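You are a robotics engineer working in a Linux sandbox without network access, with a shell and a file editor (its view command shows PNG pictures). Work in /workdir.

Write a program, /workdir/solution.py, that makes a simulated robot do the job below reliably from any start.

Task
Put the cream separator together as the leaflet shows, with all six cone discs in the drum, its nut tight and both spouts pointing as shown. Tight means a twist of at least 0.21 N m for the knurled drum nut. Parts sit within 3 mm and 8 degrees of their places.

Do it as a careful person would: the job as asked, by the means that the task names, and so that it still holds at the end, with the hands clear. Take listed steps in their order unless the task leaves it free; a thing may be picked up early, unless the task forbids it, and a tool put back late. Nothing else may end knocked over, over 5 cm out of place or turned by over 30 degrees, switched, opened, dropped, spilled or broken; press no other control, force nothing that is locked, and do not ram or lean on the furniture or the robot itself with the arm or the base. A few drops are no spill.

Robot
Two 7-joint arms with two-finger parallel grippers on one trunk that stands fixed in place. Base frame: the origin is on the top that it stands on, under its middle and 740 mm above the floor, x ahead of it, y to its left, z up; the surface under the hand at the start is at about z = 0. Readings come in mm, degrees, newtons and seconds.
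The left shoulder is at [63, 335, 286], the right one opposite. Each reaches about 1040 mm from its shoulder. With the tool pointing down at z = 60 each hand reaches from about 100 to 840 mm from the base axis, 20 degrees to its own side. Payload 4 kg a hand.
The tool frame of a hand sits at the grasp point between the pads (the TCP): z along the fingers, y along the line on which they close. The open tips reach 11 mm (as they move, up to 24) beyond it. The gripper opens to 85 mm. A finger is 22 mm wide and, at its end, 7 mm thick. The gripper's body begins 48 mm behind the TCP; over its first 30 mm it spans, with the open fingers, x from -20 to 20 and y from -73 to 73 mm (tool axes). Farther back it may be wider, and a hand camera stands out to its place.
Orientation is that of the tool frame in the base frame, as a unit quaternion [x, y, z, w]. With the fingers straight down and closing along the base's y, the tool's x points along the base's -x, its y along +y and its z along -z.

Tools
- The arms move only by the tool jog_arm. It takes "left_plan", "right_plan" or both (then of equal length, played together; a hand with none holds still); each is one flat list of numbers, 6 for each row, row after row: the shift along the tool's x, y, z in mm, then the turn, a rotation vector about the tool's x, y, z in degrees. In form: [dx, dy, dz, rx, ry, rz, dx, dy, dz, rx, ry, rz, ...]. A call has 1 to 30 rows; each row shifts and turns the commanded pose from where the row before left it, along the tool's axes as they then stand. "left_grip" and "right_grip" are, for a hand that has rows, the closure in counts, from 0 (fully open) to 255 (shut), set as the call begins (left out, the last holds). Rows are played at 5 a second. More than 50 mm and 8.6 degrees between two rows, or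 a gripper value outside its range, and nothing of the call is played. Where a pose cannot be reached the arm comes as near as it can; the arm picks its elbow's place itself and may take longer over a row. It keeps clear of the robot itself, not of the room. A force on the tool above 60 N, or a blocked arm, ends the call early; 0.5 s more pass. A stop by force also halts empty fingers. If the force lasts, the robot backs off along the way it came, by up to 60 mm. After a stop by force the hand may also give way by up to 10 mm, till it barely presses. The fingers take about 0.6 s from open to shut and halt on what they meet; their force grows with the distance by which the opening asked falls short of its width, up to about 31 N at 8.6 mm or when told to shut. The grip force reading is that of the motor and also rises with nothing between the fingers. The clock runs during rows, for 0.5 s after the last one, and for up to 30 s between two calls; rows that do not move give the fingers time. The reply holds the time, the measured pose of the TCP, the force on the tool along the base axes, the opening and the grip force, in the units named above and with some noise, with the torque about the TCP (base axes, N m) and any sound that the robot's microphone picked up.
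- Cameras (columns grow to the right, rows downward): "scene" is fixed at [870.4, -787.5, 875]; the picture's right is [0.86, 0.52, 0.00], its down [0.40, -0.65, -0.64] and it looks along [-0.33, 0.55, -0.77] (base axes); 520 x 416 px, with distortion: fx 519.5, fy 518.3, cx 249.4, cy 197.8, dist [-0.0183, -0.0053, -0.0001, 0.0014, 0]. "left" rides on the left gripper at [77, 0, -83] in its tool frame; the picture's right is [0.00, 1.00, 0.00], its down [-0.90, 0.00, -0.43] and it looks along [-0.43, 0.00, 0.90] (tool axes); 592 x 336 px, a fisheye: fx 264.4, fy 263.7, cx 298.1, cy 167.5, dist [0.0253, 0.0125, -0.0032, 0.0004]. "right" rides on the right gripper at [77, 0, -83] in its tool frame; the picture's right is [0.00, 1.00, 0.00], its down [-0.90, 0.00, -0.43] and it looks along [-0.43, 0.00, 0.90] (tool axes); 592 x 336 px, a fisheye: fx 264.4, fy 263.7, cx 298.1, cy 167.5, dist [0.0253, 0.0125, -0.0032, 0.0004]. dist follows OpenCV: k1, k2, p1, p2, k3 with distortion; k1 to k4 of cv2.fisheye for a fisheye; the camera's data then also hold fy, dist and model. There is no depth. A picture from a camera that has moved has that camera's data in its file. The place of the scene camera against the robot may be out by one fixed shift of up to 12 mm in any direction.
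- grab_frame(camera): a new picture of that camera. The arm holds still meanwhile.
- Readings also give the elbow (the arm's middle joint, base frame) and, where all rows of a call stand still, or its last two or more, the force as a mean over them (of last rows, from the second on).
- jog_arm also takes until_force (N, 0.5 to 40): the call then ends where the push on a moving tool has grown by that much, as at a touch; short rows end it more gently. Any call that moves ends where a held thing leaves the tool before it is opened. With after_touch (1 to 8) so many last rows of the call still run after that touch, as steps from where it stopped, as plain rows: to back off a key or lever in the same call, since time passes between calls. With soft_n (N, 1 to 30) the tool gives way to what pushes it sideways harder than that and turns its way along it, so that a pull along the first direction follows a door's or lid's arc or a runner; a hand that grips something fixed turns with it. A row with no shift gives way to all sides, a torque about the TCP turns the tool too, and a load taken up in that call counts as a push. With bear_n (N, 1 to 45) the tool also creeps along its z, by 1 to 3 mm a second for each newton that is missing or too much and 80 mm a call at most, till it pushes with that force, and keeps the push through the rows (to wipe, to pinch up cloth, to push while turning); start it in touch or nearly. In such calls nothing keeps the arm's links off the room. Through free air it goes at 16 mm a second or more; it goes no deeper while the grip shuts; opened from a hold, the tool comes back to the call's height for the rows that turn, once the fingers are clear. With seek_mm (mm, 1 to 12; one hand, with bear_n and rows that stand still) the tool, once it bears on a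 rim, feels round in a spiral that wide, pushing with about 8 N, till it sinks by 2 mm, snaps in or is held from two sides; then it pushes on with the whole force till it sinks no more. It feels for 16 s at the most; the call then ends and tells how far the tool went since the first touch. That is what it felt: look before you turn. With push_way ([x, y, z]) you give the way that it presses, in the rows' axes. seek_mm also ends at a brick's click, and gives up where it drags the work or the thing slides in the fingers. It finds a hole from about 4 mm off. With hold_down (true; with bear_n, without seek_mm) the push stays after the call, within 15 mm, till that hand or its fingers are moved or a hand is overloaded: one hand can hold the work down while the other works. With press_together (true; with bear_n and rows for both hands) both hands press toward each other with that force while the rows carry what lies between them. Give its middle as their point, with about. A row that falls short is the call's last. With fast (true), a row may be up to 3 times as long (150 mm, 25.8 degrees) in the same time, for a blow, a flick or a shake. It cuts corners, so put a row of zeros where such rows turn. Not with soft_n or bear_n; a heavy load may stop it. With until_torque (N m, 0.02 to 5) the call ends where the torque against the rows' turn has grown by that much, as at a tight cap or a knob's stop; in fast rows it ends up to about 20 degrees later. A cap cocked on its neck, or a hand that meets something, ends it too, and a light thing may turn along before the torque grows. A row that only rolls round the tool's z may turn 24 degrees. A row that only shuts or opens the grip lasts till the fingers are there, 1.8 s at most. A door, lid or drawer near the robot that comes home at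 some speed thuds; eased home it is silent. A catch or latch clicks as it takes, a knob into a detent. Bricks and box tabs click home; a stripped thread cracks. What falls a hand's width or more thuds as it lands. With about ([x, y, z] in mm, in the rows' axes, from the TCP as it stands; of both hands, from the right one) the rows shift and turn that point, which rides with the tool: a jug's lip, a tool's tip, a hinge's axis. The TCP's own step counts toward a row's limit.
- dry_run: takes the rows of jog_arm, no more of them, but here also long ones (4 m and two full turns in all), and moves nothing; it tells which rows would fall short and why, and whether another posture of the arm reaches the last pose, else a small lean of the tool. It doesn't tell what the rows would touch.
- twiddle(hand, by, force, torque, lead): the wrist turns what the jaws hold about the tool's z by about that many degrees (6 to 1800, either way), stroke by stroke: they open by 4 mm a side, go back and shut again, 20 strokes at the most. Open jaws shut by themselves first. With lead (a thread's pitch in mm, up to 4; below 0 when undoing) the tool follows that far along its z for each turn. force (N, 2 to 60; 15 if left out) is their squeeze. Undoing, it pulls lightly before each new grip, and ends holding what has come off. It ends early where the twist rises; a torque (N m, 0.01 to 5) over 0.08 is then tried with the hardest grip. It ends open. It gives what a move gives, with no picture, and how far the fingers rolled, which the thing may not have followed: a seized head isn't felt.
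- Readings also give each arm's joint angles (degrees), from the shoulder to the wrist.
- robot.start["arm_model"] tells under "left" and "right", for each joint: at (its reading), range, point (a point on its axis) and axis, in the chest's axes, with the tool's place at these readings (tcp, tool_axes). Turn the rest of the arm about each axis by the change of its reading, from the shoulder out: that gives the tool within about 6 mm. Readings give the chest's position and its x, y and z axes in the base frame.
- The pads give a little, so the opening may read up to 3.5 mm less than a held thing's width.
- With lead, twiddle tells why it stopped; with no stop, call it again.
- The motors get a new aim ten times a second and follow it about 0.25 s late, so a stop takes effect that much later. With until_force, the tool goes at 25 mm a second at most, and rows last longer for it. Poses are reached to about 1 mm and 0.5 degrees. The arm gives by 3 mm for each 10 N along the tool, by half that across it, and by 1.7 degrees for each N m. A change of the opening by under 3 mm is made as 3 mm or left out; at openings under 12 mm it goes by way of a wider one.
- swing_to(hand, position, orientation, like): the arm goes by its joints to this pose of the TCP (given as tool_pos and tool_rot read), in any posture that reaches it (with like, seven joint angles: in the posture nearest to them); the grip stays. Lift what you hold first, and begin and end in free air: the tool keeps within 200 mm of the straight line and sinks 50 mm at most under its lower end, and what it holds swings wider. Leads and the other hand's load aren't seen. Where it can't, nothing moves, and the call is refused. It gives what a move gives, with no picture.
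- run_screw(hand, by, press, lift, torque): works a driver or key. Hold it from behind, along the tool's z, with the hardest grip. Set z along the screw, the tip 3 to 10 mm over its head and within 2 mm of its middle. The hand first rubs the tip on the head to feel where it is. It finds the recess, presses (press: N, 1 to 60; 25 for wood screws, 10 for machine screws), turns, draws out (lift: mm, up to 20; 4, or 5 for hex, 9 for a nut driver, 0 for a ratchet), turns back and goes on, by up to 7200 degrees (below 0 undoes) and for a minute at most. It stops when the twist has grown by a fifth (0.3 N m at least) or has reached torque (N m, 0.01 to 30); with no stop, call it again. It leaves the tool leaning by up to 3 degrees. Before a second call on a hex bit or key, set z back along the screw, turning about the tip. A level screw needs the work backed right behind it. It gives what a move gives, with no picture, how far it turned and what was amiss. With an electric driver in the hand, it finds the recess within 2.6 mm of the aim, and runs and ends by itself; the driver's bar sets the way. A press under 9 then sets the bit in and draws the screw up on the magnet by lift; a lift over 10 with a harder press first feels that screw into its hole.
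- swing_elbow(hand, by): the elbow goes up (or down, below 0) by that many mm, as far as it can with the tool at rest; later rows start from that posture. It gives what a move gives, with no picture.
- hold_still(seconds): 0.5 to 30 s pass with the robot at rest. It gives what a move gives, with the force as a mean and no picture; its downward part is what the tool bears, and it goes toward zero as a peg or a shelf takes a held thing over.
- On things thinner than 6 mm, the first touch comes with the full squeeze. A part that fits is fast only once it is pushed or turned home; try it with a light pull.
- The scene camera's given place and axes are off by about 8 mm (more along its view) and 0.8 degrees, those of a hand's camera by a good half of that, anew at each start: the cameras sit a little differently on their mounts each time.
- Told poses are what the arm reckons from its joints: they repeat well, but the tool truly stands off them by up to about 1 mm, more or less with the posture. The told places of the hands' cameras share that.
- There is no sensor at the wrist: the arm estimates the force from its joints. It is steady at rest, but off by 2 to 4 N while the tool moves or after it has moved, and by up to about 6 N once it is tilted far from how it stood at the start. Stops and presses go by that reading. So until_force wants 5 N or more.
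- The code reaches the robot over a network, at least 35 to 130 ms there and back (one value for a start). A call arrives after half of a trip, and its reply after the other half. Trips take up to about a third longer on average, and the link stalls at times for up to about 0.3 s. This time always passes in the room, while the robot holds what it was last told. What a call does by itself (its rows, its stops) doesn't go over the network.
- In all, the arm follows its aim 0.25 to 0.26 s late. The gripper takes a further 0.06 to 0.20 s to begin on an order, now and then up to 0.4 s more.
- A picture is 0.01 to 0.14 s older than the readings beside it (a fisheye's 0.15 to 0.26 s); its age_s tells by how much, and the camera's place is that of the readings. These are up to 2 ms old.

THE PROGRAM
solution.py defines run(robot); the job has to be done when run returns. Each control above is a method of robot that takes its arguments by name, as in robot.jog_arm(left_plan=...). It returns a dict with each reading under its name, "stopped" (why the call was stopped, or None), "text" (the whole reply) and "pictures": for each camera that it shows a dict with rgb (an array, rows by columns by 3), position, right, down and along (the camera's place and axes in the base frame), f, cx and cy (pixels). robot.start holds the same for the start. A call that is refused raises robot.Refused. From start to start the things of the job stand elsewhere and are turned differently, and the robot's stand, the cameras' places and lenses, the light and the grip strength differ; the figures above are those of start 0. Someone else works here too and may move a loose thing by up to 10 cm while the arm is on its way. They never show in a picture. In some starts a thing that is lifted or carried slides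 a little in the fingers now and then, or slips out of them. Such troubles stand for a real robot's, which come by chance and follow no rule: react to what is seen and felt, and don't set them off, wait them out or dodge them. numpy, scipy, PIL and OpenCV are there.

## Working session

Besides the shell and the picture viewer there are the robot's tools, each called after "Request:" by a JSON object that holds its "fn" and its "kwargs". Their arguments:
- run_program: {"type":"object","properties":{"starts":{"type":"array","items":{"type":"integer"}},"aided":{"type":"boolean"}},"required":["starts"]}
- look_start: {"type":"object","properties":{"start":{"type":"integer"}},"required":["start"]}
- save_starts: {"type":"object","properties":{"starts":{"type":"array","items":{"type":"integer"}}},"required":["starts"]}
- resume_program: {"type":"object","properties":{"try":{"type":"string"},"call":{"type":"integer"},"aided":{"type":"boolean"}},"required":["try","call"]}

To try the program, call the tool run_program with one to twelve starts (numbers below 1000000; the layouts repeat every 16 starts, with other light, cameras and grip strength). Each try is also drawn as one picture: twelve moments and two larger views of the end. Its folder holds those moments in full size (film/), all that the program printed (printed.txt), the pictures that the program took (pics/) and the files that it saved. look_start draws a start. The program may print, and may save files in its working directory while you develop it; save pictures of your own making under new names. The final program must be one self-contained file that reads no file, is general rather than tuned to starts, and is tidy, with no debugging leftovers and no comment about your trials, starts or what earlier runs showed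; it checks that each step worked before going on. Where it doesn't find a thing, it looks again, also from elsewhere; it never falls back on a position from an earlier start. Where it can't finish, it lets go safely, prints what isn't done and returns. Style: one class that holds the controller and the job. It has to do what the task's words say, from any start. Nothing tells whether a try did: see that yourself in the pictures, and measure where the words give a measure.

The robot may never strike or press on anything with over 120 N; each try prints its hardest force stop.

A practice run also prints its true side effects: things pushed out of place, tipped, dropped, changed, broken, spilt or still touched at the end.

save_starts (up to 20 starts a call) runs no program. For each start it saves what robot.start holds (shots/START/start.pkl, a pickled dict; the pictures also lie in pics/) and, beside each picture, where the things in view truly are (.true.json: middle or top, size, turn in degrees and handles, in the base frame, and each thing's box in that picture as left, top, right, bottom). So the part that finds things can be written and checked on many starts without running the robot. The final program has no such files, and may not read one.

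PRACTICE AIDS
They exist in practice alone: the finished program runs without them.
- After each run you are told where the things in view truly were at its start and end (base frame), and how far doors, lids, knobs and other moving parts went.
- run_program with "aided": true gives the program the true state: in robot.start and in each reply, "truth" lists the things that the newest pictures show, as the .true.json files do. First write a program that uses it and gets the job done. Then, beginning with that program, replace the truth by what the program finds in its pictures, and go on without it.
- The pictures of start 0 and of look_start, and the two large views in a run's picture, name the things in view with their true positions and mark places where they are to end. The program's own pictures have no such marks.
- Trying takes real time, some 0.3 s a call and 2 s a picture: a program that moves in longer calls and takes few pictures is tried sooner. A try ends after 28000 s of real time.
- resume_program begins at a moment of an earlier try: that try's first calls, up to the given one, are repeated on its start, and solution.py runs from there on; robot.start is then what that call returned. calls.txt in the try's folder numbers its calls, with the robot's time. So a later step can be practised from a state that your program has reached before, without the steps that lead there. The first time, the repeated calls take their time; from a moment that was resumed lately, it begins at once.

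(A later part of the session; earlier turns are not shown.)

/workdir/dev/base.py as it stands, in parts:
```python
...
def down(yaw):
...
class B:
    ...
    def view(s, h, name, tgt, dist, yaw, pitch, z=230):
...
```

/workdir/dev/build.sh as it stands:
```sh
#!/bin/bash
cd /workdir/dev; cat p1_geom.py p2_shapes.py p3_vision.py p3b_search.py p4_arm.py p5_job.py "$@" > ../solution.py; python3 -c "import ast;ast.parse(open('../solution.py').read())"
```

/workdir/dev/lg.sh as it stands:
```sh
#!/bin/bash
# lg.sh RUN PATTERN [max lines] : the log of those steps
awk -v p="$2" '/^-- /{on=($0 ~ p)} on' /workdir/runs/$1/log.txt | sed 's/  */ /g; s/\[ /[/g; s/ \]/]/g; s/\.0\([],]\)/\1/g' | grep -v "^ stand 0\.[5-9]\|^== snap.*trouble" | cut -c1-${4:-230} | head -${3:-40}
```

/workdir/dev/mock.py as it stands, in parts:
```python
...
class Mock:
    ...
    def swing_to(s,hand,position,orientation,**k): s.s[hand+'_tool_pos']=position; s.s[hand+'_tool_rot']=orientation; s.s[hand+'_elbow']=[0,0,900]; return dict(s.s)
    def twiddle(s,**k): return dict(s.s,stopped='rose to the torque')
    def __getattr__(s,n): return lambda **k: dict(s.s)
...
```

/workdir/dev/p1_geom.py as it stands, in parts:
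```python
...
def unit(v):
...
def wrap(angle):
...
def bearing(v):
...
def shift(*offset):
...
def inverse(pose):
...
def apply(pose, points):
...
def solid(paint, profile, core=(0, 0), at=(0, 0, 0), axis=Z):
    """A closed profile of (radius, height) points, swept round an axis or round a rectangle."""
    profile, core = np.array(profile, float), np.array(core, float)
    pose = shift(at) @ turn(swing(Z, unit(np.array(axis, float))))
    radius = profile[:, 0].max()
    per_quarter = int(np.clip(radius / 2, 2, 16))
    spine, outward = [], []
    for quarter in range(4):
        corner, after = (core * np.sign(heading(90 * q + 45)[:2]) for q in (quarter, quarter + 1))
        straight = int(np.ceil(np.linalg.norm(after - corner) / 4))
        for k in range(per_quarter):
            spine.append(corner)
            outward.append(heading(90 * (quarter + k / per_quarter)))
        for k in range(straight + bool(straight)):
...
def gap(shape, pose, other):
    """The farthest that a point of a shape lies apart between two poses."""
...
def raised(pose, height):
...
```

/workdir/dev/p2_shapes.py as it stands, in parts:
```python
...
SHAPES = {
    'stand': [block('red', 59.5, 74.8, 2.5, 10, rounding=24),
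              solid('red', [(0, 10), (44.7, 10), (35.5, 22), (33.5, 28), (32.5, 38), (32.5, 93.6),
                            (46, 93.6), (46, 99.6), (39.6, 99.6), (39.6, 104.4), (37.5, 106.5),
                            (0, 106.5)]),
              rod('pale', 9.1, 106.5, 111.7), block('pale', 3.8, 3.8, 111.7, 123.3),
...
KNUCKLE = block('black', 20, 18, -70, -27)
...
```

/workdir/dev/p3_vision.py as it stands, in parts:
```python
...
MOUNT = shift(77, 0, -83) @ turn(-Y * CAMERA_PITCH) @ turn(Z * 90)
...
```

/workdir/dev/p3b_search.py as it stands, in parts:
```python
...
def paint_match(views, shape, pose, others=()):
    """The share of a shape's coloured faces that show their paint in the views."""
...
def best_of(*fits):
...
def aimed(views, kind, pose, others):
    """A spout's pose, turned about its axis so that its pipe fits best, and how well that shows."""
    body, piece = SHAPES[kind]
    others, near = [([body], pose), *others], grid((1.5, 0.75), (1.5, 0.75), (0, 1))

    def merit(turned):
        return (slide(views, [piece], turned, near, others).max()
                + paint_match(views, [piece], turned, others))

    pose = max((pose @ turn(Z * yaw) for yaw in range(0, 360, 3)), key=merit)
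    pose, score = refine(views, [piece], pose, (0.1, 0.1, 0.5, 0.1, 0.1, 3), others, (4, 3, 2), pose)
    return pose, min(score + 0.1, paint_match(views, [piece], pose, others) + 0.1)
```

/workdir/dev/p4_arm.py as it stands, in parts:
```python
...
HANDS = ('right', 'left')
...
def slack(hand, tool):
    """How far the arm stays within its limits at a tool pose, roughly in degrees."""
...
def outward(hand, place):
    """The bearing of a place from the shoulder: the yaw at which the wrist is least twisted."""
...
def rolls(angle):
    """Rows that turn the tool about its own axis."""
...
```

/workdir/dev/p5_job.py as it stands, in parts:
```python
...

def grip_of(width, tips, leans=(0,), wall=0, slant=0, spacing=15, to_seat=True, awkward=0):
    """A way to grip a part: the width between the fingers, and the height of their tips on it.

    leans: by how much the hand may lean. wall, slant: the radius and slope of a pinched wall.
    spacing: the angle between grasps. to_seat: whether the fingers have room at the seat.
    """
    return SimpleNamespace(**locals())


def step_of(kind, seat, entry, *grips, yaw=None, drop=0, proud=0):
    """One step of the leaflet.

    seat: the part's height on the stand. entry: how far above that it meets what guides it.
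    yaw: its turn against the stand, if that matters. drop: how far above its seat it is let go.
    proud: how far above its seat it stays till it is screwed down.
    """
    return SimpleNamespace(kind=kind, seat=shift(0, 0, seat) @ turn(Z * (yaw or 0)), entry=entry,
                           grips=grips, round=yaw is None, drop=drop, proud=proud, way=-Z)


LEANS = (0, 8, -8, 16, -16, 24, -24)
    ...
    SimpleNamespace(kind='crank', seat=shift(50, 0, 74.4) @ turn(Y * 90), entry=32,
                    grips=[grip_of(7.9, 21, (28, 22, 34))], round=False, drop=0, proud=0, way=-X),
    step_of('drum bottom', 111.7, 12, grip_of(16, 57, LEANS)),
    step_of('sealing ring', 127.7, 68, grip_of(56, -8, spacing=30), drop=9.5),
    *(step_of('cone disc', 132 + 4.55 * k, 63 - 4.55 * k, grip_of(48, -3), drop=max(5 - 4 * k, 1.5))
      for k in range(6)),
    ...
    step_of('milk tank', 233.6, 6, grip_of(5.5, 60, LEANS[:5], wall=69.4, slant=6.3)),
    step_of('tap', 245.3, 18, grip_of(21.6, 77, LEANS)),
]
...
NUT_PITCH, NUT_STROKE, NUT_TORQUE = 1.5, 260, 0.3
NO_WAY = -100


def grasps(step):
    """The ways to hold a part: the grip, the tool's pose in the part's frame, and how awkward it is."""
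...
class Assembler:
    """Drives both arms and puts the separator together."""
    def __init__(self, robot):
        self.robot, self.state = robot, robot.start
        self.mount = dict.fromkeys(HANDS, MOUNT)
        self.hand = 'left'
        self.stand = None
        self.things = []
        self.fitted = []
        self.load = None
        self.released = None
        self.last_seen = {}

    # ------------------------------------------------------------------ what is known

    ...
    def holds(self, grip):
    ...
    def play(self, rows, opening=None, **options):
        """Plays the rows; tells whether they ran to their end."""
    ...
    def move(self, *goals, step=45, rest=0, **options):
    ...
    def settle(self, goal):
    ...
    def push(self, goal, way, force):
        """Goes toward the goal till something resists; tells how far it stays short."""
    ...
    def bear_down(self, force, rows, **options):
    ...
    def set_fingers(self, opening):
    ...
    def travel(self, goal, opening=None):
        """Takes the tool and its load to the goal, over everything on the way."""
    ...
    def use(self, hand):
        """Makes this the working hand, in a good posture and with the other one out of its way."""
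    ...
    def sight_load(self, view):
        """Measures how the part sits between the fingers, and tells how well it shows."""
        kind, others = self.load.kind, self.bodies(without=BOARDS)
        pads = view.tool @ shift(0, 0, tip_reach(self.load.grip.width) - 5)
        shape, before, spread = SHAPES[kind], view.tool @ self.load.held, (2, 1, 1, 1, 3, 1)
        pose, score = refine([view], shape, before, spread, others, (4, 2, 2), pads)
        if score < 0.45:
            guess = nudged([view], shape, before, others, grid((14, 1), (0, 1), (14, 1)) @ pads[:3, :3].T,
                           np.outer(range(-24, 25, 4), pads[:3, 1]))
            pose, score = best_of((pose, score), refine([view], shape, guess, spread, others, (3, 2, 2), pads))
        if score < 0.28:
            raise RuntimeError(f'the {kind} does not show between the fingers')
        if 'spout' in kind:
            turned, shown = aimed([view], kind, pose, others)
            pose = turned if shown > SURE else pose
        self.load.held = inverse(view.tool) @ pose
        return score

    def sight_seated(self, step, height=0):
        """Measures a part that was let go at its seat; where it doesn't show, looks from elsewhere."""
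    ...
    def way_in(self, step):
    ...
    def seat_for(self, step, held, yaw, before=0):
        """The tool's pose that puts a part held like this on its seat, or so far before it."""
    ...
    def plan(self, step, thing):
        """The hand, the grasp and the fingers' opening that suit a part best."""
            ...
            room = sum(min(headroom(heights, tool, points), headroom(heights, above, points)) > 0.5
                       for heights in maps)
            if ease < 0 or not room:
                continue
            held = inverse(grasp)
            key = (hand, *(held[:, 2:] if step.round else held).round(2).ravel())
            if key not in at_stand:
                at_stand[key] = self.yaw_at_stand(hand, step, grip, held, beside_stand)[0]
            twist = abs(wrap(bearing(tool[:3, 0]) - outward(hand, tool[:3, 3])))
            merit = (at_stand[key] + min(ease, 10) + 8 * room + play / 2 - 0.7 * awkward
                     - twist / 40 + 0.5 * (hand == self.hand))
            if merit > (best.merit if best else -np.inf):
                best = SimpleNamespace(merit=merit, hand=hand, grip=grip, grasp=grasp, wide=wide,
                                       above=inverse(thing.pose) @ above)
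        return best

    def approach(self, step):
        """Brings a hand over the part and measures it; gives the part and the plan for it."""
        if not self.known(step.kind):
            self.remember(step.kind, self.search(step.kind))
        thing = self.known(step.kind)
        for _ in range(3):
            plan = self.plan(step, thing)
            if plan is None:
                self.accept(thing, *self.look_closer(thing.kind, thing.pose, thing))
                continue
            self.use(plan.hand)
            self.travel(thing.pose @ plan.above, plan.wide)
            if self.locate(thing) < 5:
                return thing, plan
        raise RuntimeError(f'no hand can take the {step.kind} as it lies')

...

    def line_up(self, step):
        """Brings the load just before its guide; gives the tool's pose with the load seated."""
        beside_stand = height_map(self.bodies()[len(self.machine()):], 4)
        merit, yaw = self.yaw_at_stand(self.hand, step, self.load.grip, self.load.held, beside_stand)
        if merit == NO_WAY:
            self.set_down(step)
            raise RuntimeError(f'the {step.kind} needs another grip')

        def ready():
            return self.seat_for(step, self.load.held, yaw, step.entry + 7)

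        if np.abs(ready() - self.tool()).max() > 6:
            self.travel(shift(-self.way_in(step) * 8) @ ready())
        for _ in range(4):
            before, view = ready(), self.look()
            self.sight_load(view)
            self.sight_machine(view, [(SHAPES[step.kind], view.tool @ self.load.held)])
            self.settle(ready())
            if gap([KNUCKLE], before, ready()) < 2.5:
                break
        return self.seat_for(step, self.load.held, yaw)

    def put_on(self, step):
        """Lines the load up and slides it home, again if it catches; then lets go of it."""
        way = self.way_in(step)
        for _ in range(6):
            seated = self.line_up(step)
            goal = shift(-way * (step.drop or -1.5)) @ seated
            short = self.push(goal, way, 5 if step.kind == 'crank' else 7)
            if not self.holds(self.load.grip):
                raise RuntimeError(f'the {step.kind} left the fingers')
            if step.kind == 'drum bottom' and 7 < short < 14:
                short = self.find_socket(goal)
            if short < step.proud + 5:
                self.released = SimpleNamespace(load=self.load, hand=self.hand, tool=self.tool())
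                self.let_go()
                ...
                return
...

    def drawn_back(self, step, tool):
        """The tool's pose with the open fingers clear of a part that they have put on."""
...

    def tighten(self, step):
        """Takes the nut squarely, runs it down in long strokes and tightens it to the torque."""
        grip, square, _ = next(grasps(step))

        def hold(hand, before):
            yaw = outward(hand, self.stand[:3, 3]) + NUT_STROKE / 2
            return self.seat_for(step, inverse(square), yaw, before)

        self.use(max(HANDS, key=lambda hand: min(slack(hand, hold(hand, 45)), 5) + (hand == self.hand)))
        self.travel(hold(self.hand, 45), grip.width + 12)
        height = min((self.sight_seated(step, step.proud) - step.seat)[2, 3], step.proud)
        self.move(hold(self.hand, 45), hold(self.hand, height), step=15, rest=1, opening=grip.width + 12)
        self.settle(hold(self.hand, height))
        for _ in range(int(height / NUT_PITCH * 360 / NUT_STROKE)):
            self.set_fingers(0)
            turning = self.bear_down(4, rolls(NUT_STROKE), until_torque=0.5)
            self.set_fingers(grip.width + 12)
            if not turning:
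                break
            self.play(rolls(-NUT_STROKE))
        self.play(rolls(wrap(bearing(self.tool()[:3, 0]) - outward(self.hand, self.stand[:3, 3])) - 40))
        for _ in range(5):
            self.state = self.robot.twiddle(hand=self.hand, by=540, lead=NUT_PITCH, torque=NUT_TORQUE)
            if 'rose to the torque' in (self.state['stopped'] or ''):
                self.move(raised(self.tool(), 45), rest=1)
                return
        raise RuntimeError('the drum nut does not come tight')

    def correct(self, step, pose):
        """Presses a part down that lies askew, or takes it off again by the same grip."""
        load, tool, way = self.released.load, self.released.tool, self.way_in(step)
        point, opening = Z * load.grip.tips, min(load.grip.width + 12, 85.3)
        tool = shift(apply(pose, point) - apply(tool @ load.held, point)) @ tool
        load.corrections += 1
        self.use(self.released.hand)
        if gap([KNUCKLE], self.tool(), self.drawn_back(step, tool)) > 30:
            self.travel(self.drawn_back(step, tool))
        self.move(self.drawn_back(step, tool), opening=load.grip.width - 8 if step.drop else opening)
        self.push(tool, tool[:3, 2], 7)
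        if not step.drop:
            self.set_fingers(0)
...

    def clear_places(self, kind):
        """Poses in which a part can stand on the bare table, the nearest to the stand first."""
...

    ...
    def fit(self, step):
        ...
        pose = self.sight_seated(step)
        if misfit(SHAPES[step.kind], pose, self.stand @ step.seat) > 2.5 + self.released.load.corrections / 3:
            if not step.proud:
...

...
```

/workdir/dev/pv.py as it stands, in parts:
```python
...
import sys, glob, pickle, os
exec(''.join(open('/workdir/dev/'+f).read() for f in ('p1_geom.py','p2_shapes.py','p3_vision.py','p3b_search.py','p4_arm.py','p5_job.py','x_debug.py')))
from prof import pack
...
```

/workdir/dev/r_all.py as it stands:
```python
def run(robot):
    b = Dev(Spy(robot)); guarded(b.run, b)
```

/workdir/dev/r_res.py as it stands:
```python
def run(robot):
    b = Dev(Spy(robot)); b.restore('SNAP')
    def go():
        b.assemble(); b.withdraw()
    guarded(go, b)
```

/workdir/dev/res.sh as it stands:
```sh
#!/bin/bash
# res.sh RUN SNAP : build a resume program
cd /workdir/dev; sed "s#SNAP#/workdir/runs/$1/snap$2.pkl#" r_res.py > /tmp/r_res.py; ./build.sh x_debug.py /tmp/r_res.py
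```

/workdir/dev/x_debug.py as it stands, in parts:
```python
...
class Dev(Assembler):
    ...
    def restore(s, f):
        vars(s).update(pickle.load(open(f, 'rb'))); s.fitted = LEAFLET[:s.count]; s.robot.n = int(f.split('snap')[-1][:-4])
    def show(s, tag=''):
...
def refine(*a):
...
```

```bash
cd /workdir/dev; python3 - <<'E'
import re
def sub(f,a,b):
    s=open(f).read(); assert s.count(a)==1,(f,a,s.count(a)); open(f,'w').write(s.replace(a,b))
sub('p1_geom.py',"per_quarter = int(np.clip(radius / 2, 2, 16))","per_quarter = int(np.clip(radius / 2, 2 if core.any() else 4, 16))")
sub('p3b_search.py',"""    return pose, min(score + 0.1, paint_match(views, [piece], pose, others) + 0.1)""",
"""    share = paint_match(views, [piece], pose, others)
    return pose, score + 0.2 * share if share > 0.18 else share""")
f='p5_job.py'
sub(f,"""def grip_of(width, tips, leans=(0,), wall=0, slant=0, spacing=15, to_seat=True, awkward=0):""",
"""def grip_of(width, tips, leans=(0,), wall=0, slant=0, spacing=15, to_seat=True, awkward=0, swivel=3):""")
sub(f,"""    spacing: the angle between grasps. to_seat: whether the fingers have room at the seat.
""","""    spacing: the angle between grasps. to_seat: whether the fingers have room at the seat.
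    swivel: by how much a picture may find the part turned between the pads.
""")
sub(f,"def step_of(kind, seat, entry, *grips, yaw=None, drop=0, proud=0):","def step_of(kind, seat, entry, *grips, yaw=None, drop=0, proud=0, leeway=2.5):")
sub(f,"""    proud: how far above its seat it stays till it is screwed down.
""","""    proud: how far above its seat it stays till it is screwed down.
    leeway: how far from its seat it may seem to be afterwards.
""")
sub(f,"grips=grips, round=yaw is None, drop=drop, proud=proud, way=-Z)","grips=grips, round=yaw is None, drop=drop, proud=proud, leeway=leeway, way=-Z)")
sub(f,"round=False, drop=0, proud=0, way=-X),","round=False, drop=0, proud=0, leeway=2.5, way=-X),")
sub(f,"grip_of(48, -3), drop=max(5 - 4 * k, 1.5))","grip_of(48, -3), drop=max(5 - 4 * k, 1.5), leeway=4)")
sub(f,"grip_of(21.6, 77, LEANS))","grip_of(21.6, 77, LEANS, swivel=0.1))")
sub(f,"""        self.released = None
        self.last_seen = {}
""","""        self.released = None
        self.last_seen = {}
        self.tried = []
""")
sub(f,"""        shape, before, spread = SHAPES[kind], view.tool @ self.load.held, (2, 1, 1, 1, 3, 1)
""","""        shape, before, swivel = SHAPES[kind], view.tool @ self.load.held, self.load.grip.swivel
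        spread = (2, 1, 1, min(swivel, 1), swivel, min(swivel, 1))
""")
sub(f,"""                           np.outer(range(-24, 25, 4), pads[:3, 1]))
            pose, score = best_of((pose, score), refine([view], shape, guess, spread, others, (3, 2, 2), pads))
""","""                           np.outer(np.linspace(-8, 8, 13) * swivel, pads[:3, 1]))
            slid = refine([view], shape, guess, spread, others, (3, 2, 2), pads)
            if slid[1] > score + 0.04:
                pose, score = slid
""")
sub(f,"""            twist = abs(wrap(bearing(tool[:3, 0]) - outward(hand, tool[:3, 3])))
            merit = (at_stand[key] + min(ease, 10) + 8 * room + play / 2 - 0.7 * awkward
                     - twist / 40 + 0.5 * (hand == self.hand))
            if merit > (best.merit if best else -np.inf):
                best = SimpleNamespace(merit=merit, hand=hand, grip=grip, grasp=grasp, wide=wide,
""","""            yaw = bearing(tool[:3, 0])
            repeats = sum(old.hand == hand and abs(wrap(old.yaw - yaw)) < 25 for old in self.tried)
            merit = (at_stand[key] + min(ease, 10) + 8 * room + play / 2 - 0.7 * awkward - 3 * repeats
                     - abs(wrap(yaw - outward(hand, tool[:3, 3]))) / 40 + 0.5 * (hand == self.hand))
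            if merit > (best.merit if best else -np.inf):
                best = SimpleNamespace(merit=merit, hand=hand, grip=grip, grasp=grasp, wide=wide, yaw=yaw,
""")
sub(f,"""            self.use(plan.hand)
            self.travel(thing.pose @ plan.above, plan.wide)
""","""            self.tried.append(plan)
            self.use(plan.hand)
            self.travel(thing.pose @ plan.above, plan.wide)
""")
sub(f,"""        self.released = None
        self.fitted.append(step)
""","""        self.released, self.tried = None, []
        self.fitted.append(step)
""")
sub(f,"> 2.5 + self.released.load.corrections / 3:","> step.leeway + self.released.load.corrections / 3:")
# put_on with dithering
sub(f,"""    def line_up(self, step):
        \"\"\"Brings the load just before its guide; gives the tool's pose with the load seated.\"\"\"
""","""    def line_up(self, step, aside):
        \"\"\"Brings the load just before its guide; gives the tool's pose with the load seated.

        aside: an offset across the way in, along the camera's view and square to it.
        \"\"\"
""")
sub(f,"""        def ready():
            return self.seat_for(step, self.load.held, yaw, step.entry + 7)
""","""        def ready(before=step.entry + 7):
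            tool = self.seat_for(step, self.load.held, yaw, before)
            square = unit(np.cross(self.way_in(step), (tool @ MOUNT)[:3, 2]))
            return shift(aside[0] * np.cross(square, self.way_in(step)) + aside[1] * square) @ tool
""")
sub(f,"        return self.seat_for(step, self.load.held, yaw)\n\n    def put_on","        return ready(0)\n\n    def put_on")
sub(f,"""        for _ in range(6):
            seated = self.line_up(step)
""","""        for aside in SECOND_AIMS * (2 if step.kind == 'tap' else 1):
            seated = self.line_up(step, aside)
""")
sub(f,"NO_WAY = -100\n","NO_WAY = -100\nSECOND_AIMS = np.array([(0, 0), (0, 0), (1.3, 0), (-1.3, 0), (0, 1.1), (0, -1.1)])\n")
s=open(f).read()
a=s.index("    def tighten("); b=s.index("    def clear_places(")
s=s[:a]+'''    def tighten(self, step):
        """Takes the nut squarely, runs it down in long strokes and tightens it to the torque."""
        grip, square, _ = next(grasps(step))
        wide, advance = grip.width + 12, NUT_PITCH * NUT_STROKE / 360

        def hold(hand, height, turned=NUT_STROKE / 2):
            return self.seat_for(step, inverse(square), outward(hand, self.stand[:3, 3]) + turned, height + 2)

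        self.use(max(HANDS, key=lambda hand: min(slack(hand, hold(hand, 45)), 5) + (hand == self.hand)))
        self.travel(hold(self.hand, 45), wide)
        proud = min((self.sight_seated(step, step.proud) - step.seat)[2, 3], step.proud)
        self.move(hold(self.hand, 45), hold(self.hand, proud), step=15, rest=1, opening=wide)
        for height in np.arange(proud, 0.3, -advance):
            self.settle(hold(self.hand, height))
            self.set_fingers(0)
            turning = self.bear_down(4, rolls(NUT_STROKE), until_torque=0.5)
            self.set_fingers(wide)
            if not turning:
                break
            self.play(rolls(-NUT_STROKE))
        for _ in range(4):
            self.settle(hold(self.hand, 0, 40))
            self.state = self.robot.twiddle(hand=self.hand, by=360, lead=NUT_PITCH, torque=NUT_TORQUE)
            if 'rose to the torque' in (self.state['stopped'] or '') and self.state['fingers rolled'] < 45:
                self.move(raised(self.tool(), 45), rest=1)
                return
        raise RuntimeError('the drum nut does not come tight')

    def correct(self, step, pose):
        """Presses down or rights a part that lies askew, or takes it off again by the same grip."""
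        load, tool, way = self.released.load, self.released.tool, self.way_in(step)
        point, opening = Z * load.grip.tips, min(load.grip.width + 12, 85.3)
        tool = shift(apply(pose, point) - apply(tool @ load.held, point)) @ tool
        load.corrections += 1
        self.use(self.released.hand)
        if gap([KNUCKLE], self.tool(), self.drawn_back(step, tool)) > 30:
            self.travel(self.drawn_back(step, tool))
        self.move(self.drawn_back(step, tool), opening=load.grip.width - 8 if step.drop else opening)
        self.push(tool, tool[:3, 2], 7)
        if not step.drop:
            self.set_fingers(0)
        if step.kind == 'tap':
            self.push(shift(apply(self.stand @ step.seat, point) - apply(pose, point)) @ tool, way, 7)
        if step.drop or step.kind == 'tap' or not self.holds(load.grip):
            self.set_fingers(opening)
            self.move(self.drawn_back(step, self.tool()), step=25, rest=1)
            return
        load.held = inverse(self.tool()) @ pose
        self.load, self.released = load, None
        self.move(shift(-way * (step.entry + 7)) @ self.tool(), step=10, rest=1)

'''+s[b:]
s+='''

def run(robot):
    Assembler(robot).run()
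'''
open(f,'w').write(s)
sub('mock.py',"dict(s.s,stopped='rose to the torque')","dict(s.s,stopped='rose to the torque',**{'fingers rolled':3})")
sub('x_debug.py',"vars(s).update(pickle.load(open(f, 'rb'))); s.fitted","vars(s).update(pickle.load(open(f, 'rb'))); s.tried = []; s.fitted")
E
./build.sh x_debug.py r_all.py; time python3 mock.py 6; grep "== snap" ../runs/035_start43/log.txt | tr '\n' ';'; grep "== snap" ../runs/035_start37/log.txt | tail -4;  grep "== snap" ../runs/035_start42/log.txt | tail -8 | head -3
```

```text
17 fitted; finished ; t 449.6000000000001 ['skim milk spout needs another grip.']
== snap 29 t=62.4 cpu=50 survey;== snap 44 t=115.9 cpu=51 crank;== snap 70 t=152.2 cpu=51 drum bottom;== snap 87 t=172.4 cpu=51 sealing ring;== snap 103 t=193.8 cpu=52 cone disc;== snap 117 t=213.2 cpu=52 cone disc;== snap 130 t=232.0 cpu=52 cone disc;== snap 145 t=251.9 cpu=53 cone disc;== snap 158 t=270.0 cpu=53 cone disc;== snap 171 t=288.8 cpu=53 cone disc;== snap 184 t=308.1 cpu=54 drum hood;== snap 235 t=663.5 cpu=55 trouble;== snap 258 t=741.0 cpu=56 drum nut;== snap 273 t=771.1 cpu=57 skim milk spout;== snap 288 t=793.3 cpu=58 cream spout;== snap 302 t=812.7 cpu=59 float chamber;== snap 319 t=835.7 cpu=60 float;== snap 336 t=857.3 cpu=61 milk tank;== snap 350 t=877.9 cpu=62 tap;== snap 320 t=600.2 cpu=77 float
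== snap 340 t=624.5 cpu=79 milk tank
== snap 358 t=651.8 cpu=81 trouble
== snap 368 t=662.0 cpu=81 tap
== snap 195 t=333.7 cpu=56 drum hood
== snap 245 t=510.8 cpu=57 drum nut
== snap 260 t=537.4 cpu=59 skim milk spout
real	0m8.582s
user	0m8.492s
sys	0m0.268s
```

```bash
cd /workdir/dev; ./res.sh 035_start43 184
```

```text
(no output)
```

Request:
{"fn": "resume_program", "kwargs": {"try": "035_start43", "call": 184, "aided": true}}

```text
start 43: the program ran to its end; ended at 650 s after 170 calls; force stops 0; side effects: none; picture: runs/036_start43/film.png
truly, at the start (base frame, mm): separator stand middle [520.0, -75.0, 62.0], turned 90.0 degrees; crank middle [453.0, 138.0, 21.0], turned 93.0 degrees; drum bottom middle [545.0, -500.0, 42.0], turned 56.0 degrees; sealing ring middle [505.0, -320.0, 24.0], turned 90.0 degrees; cone disc middle [665.0, -405.0, 29.0], turned 90.0 degrees; cone disc middle [665.0, -320.0, 29.0], turned 90.0 degrees; cone disc middle [665.0, -235.0, 29.0], turned 90.0 degrees; cone disc middle [585.0, -405.0, 29.0], turned 90.0 degrees; cone disc middle [585.0, -320.0, 29.0], turned 90.0 degrees; cone disc middle [585.0, -235.0, 29.0], turned 90.0 degrees; drum hood middle [505.0, -235.0, 35.0], turned 90.0 degrees; skim milk spout middle [696.0, -83.0, 34.0], turned -133.0 degrees; cream spout middle [556.0, 177.0, 31.0], turned 143.0 degrees; float chamber middle [712.0, 273.0, 31.0], turned -62.0 degrees; float middle [429.0, -481.0, 14.0], turned 57.0 degrees; milk tank middle [509.0, 418.0, 48.0], turned 122.0 degrees
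truly, at the end (base frame, mm): separator stand middle [520.0, -75.0, 62.0], turned 90.0 degrees; skim milk spout middle [539.0, -100.0, 134.0], turned 89.0 degrees; cream spout middle [539.0, -72.0, 183.0], turned 90.0 degrees; float chamber middle [519.0, -85.0, 219.0], turned -106.0 degrees; milk tank middle [520.0, -87.0, 277.0], turned 51.0 degrees; tap rod middle [521.0, -86.0, 293.0], turned 103.0 degrees; separator leaflet middle [263.0, -387.0, 133.0], turned 88.0 degrees; left separator board middle [545.0, -320.0, 22.0], turned 90.0 degrees; right separator board middle [551.0, 233.0, 5.0], turned 93.0 degrees
17 fitted; finished ; t 649.5 ['tap was not quite in its place.']
```

```bash
cd /workdir/dev; ./lg.sh 036_start43 'nut|tap' 50 230
```

```text
-- 10 drum nut
 plan right merit 53.5 wide 46 grip 28.2 [645.7 -567.6 25.9] z[-0. 0.] yaw -20.0
 fit drum nut 0.77 [646.2 -568. 0.] z[0. -0.] yaw 0.0
 moved 0.6 loc p0186_r_drum_nut []
 push short -0.3 off [0.1 -0. -0.3] F [0, -0.2, 1.4] n 188
 picked r pos [646.4, -567.7, 58.6] open 27.9 27.5 q [-15, 57, 16, 60, -15, 63, 11] elb -6 n 190
 held 0.59 d [0.1 -0.6 0.2] [-0.1 -0.4 -0.] open 27.9 p0192_r_drum_nut [] [520.6 -83.5 207.6]
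 ![194] stopped in row 5 (right hand): touch
 push short 10.3 off [0.5 -0.1 10.3] F [-0.9, -0.1, 0.8] n 194
 check 0.79 [-0.4 -0.1 8.5] z[0.1 0.3] yaw 0.0 misfit 8.5 p0198_r_drum_nut []
 ![243] fingers rolled: 120.0 | strokes: 3 | stopped: the twist at the wrist rose to the torque asked for
 ![245] fingers rolled: 2.0 | strokes: 2 | stopped: the twist at the wrist rose to the torque asked for
 check 0.75 [-0.1 -0.1 -0.1] z[0.3 -0.1] yaw -0.0 misfit 0.2 p0247_r_drum_nut []
== snap 247 t=492.6 cpu=2 drum nut
-- 16 tap
 plan right merit 47.4 wide 40 grip 21.6 [423.4 -234.3 112.2] z[7.7 2.1] yaw 14.9
 fit tap 0.72 [423.2 -234.7 9.5] z[0. -0.] yaw -0.1
 moved 1.1 loc p0334_r_tap []
 push short 0.6 off [-0.5 0.1 0.6] F [-1.2, 0.4, 0.9] n 336
 picked r pos [422.7, -234.3, 144.4] open 21.3 27.1 q [25, 17, 13, 121, -7, 34, 7] elb -1 n 339
 held 0.51 d [0.2 -0. 0.1] [-0. -0. -0.] open 21.3 p0341_r_tap [] [520.2 -87.5 278.9]
 push short 0.6 off [1. 0.1 0.6] F [-1.6, -0.2, 4.3] n 343
 check 0.65 [0.7 2. -0.2] z[4.1 -2.] yaw 0.1 misfit 4.0 p0346_r_tap []
 push short -0.0 off [-0.1 0.4 -0.] F [-1.1, 1.4, 2.4] n 348
 push short -0.5 off [-0.1 0.4 -0.5] F [-1.8, 3, 0.6] n 350
Trying again: the tap was not quite in its place.
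 trouble r pos [519.8, -84.7, 393.2] open 33.2 0.1 q [33, 23, 9, 61, -4, 87, 3] elb 0 n 352
 []
-- 16 tap
 check 0.54 [0.2 -0.1 -0.4] z[0.1 -0.6] yaw 0.0 misfit 0.7 p0353_r_tap []
== snap 353 t=646.6 cpu=11 tap
```

```bash
cd /workdir/dev; ./build.sh x_debug.py r_all.py
```

```text
(no output)
```

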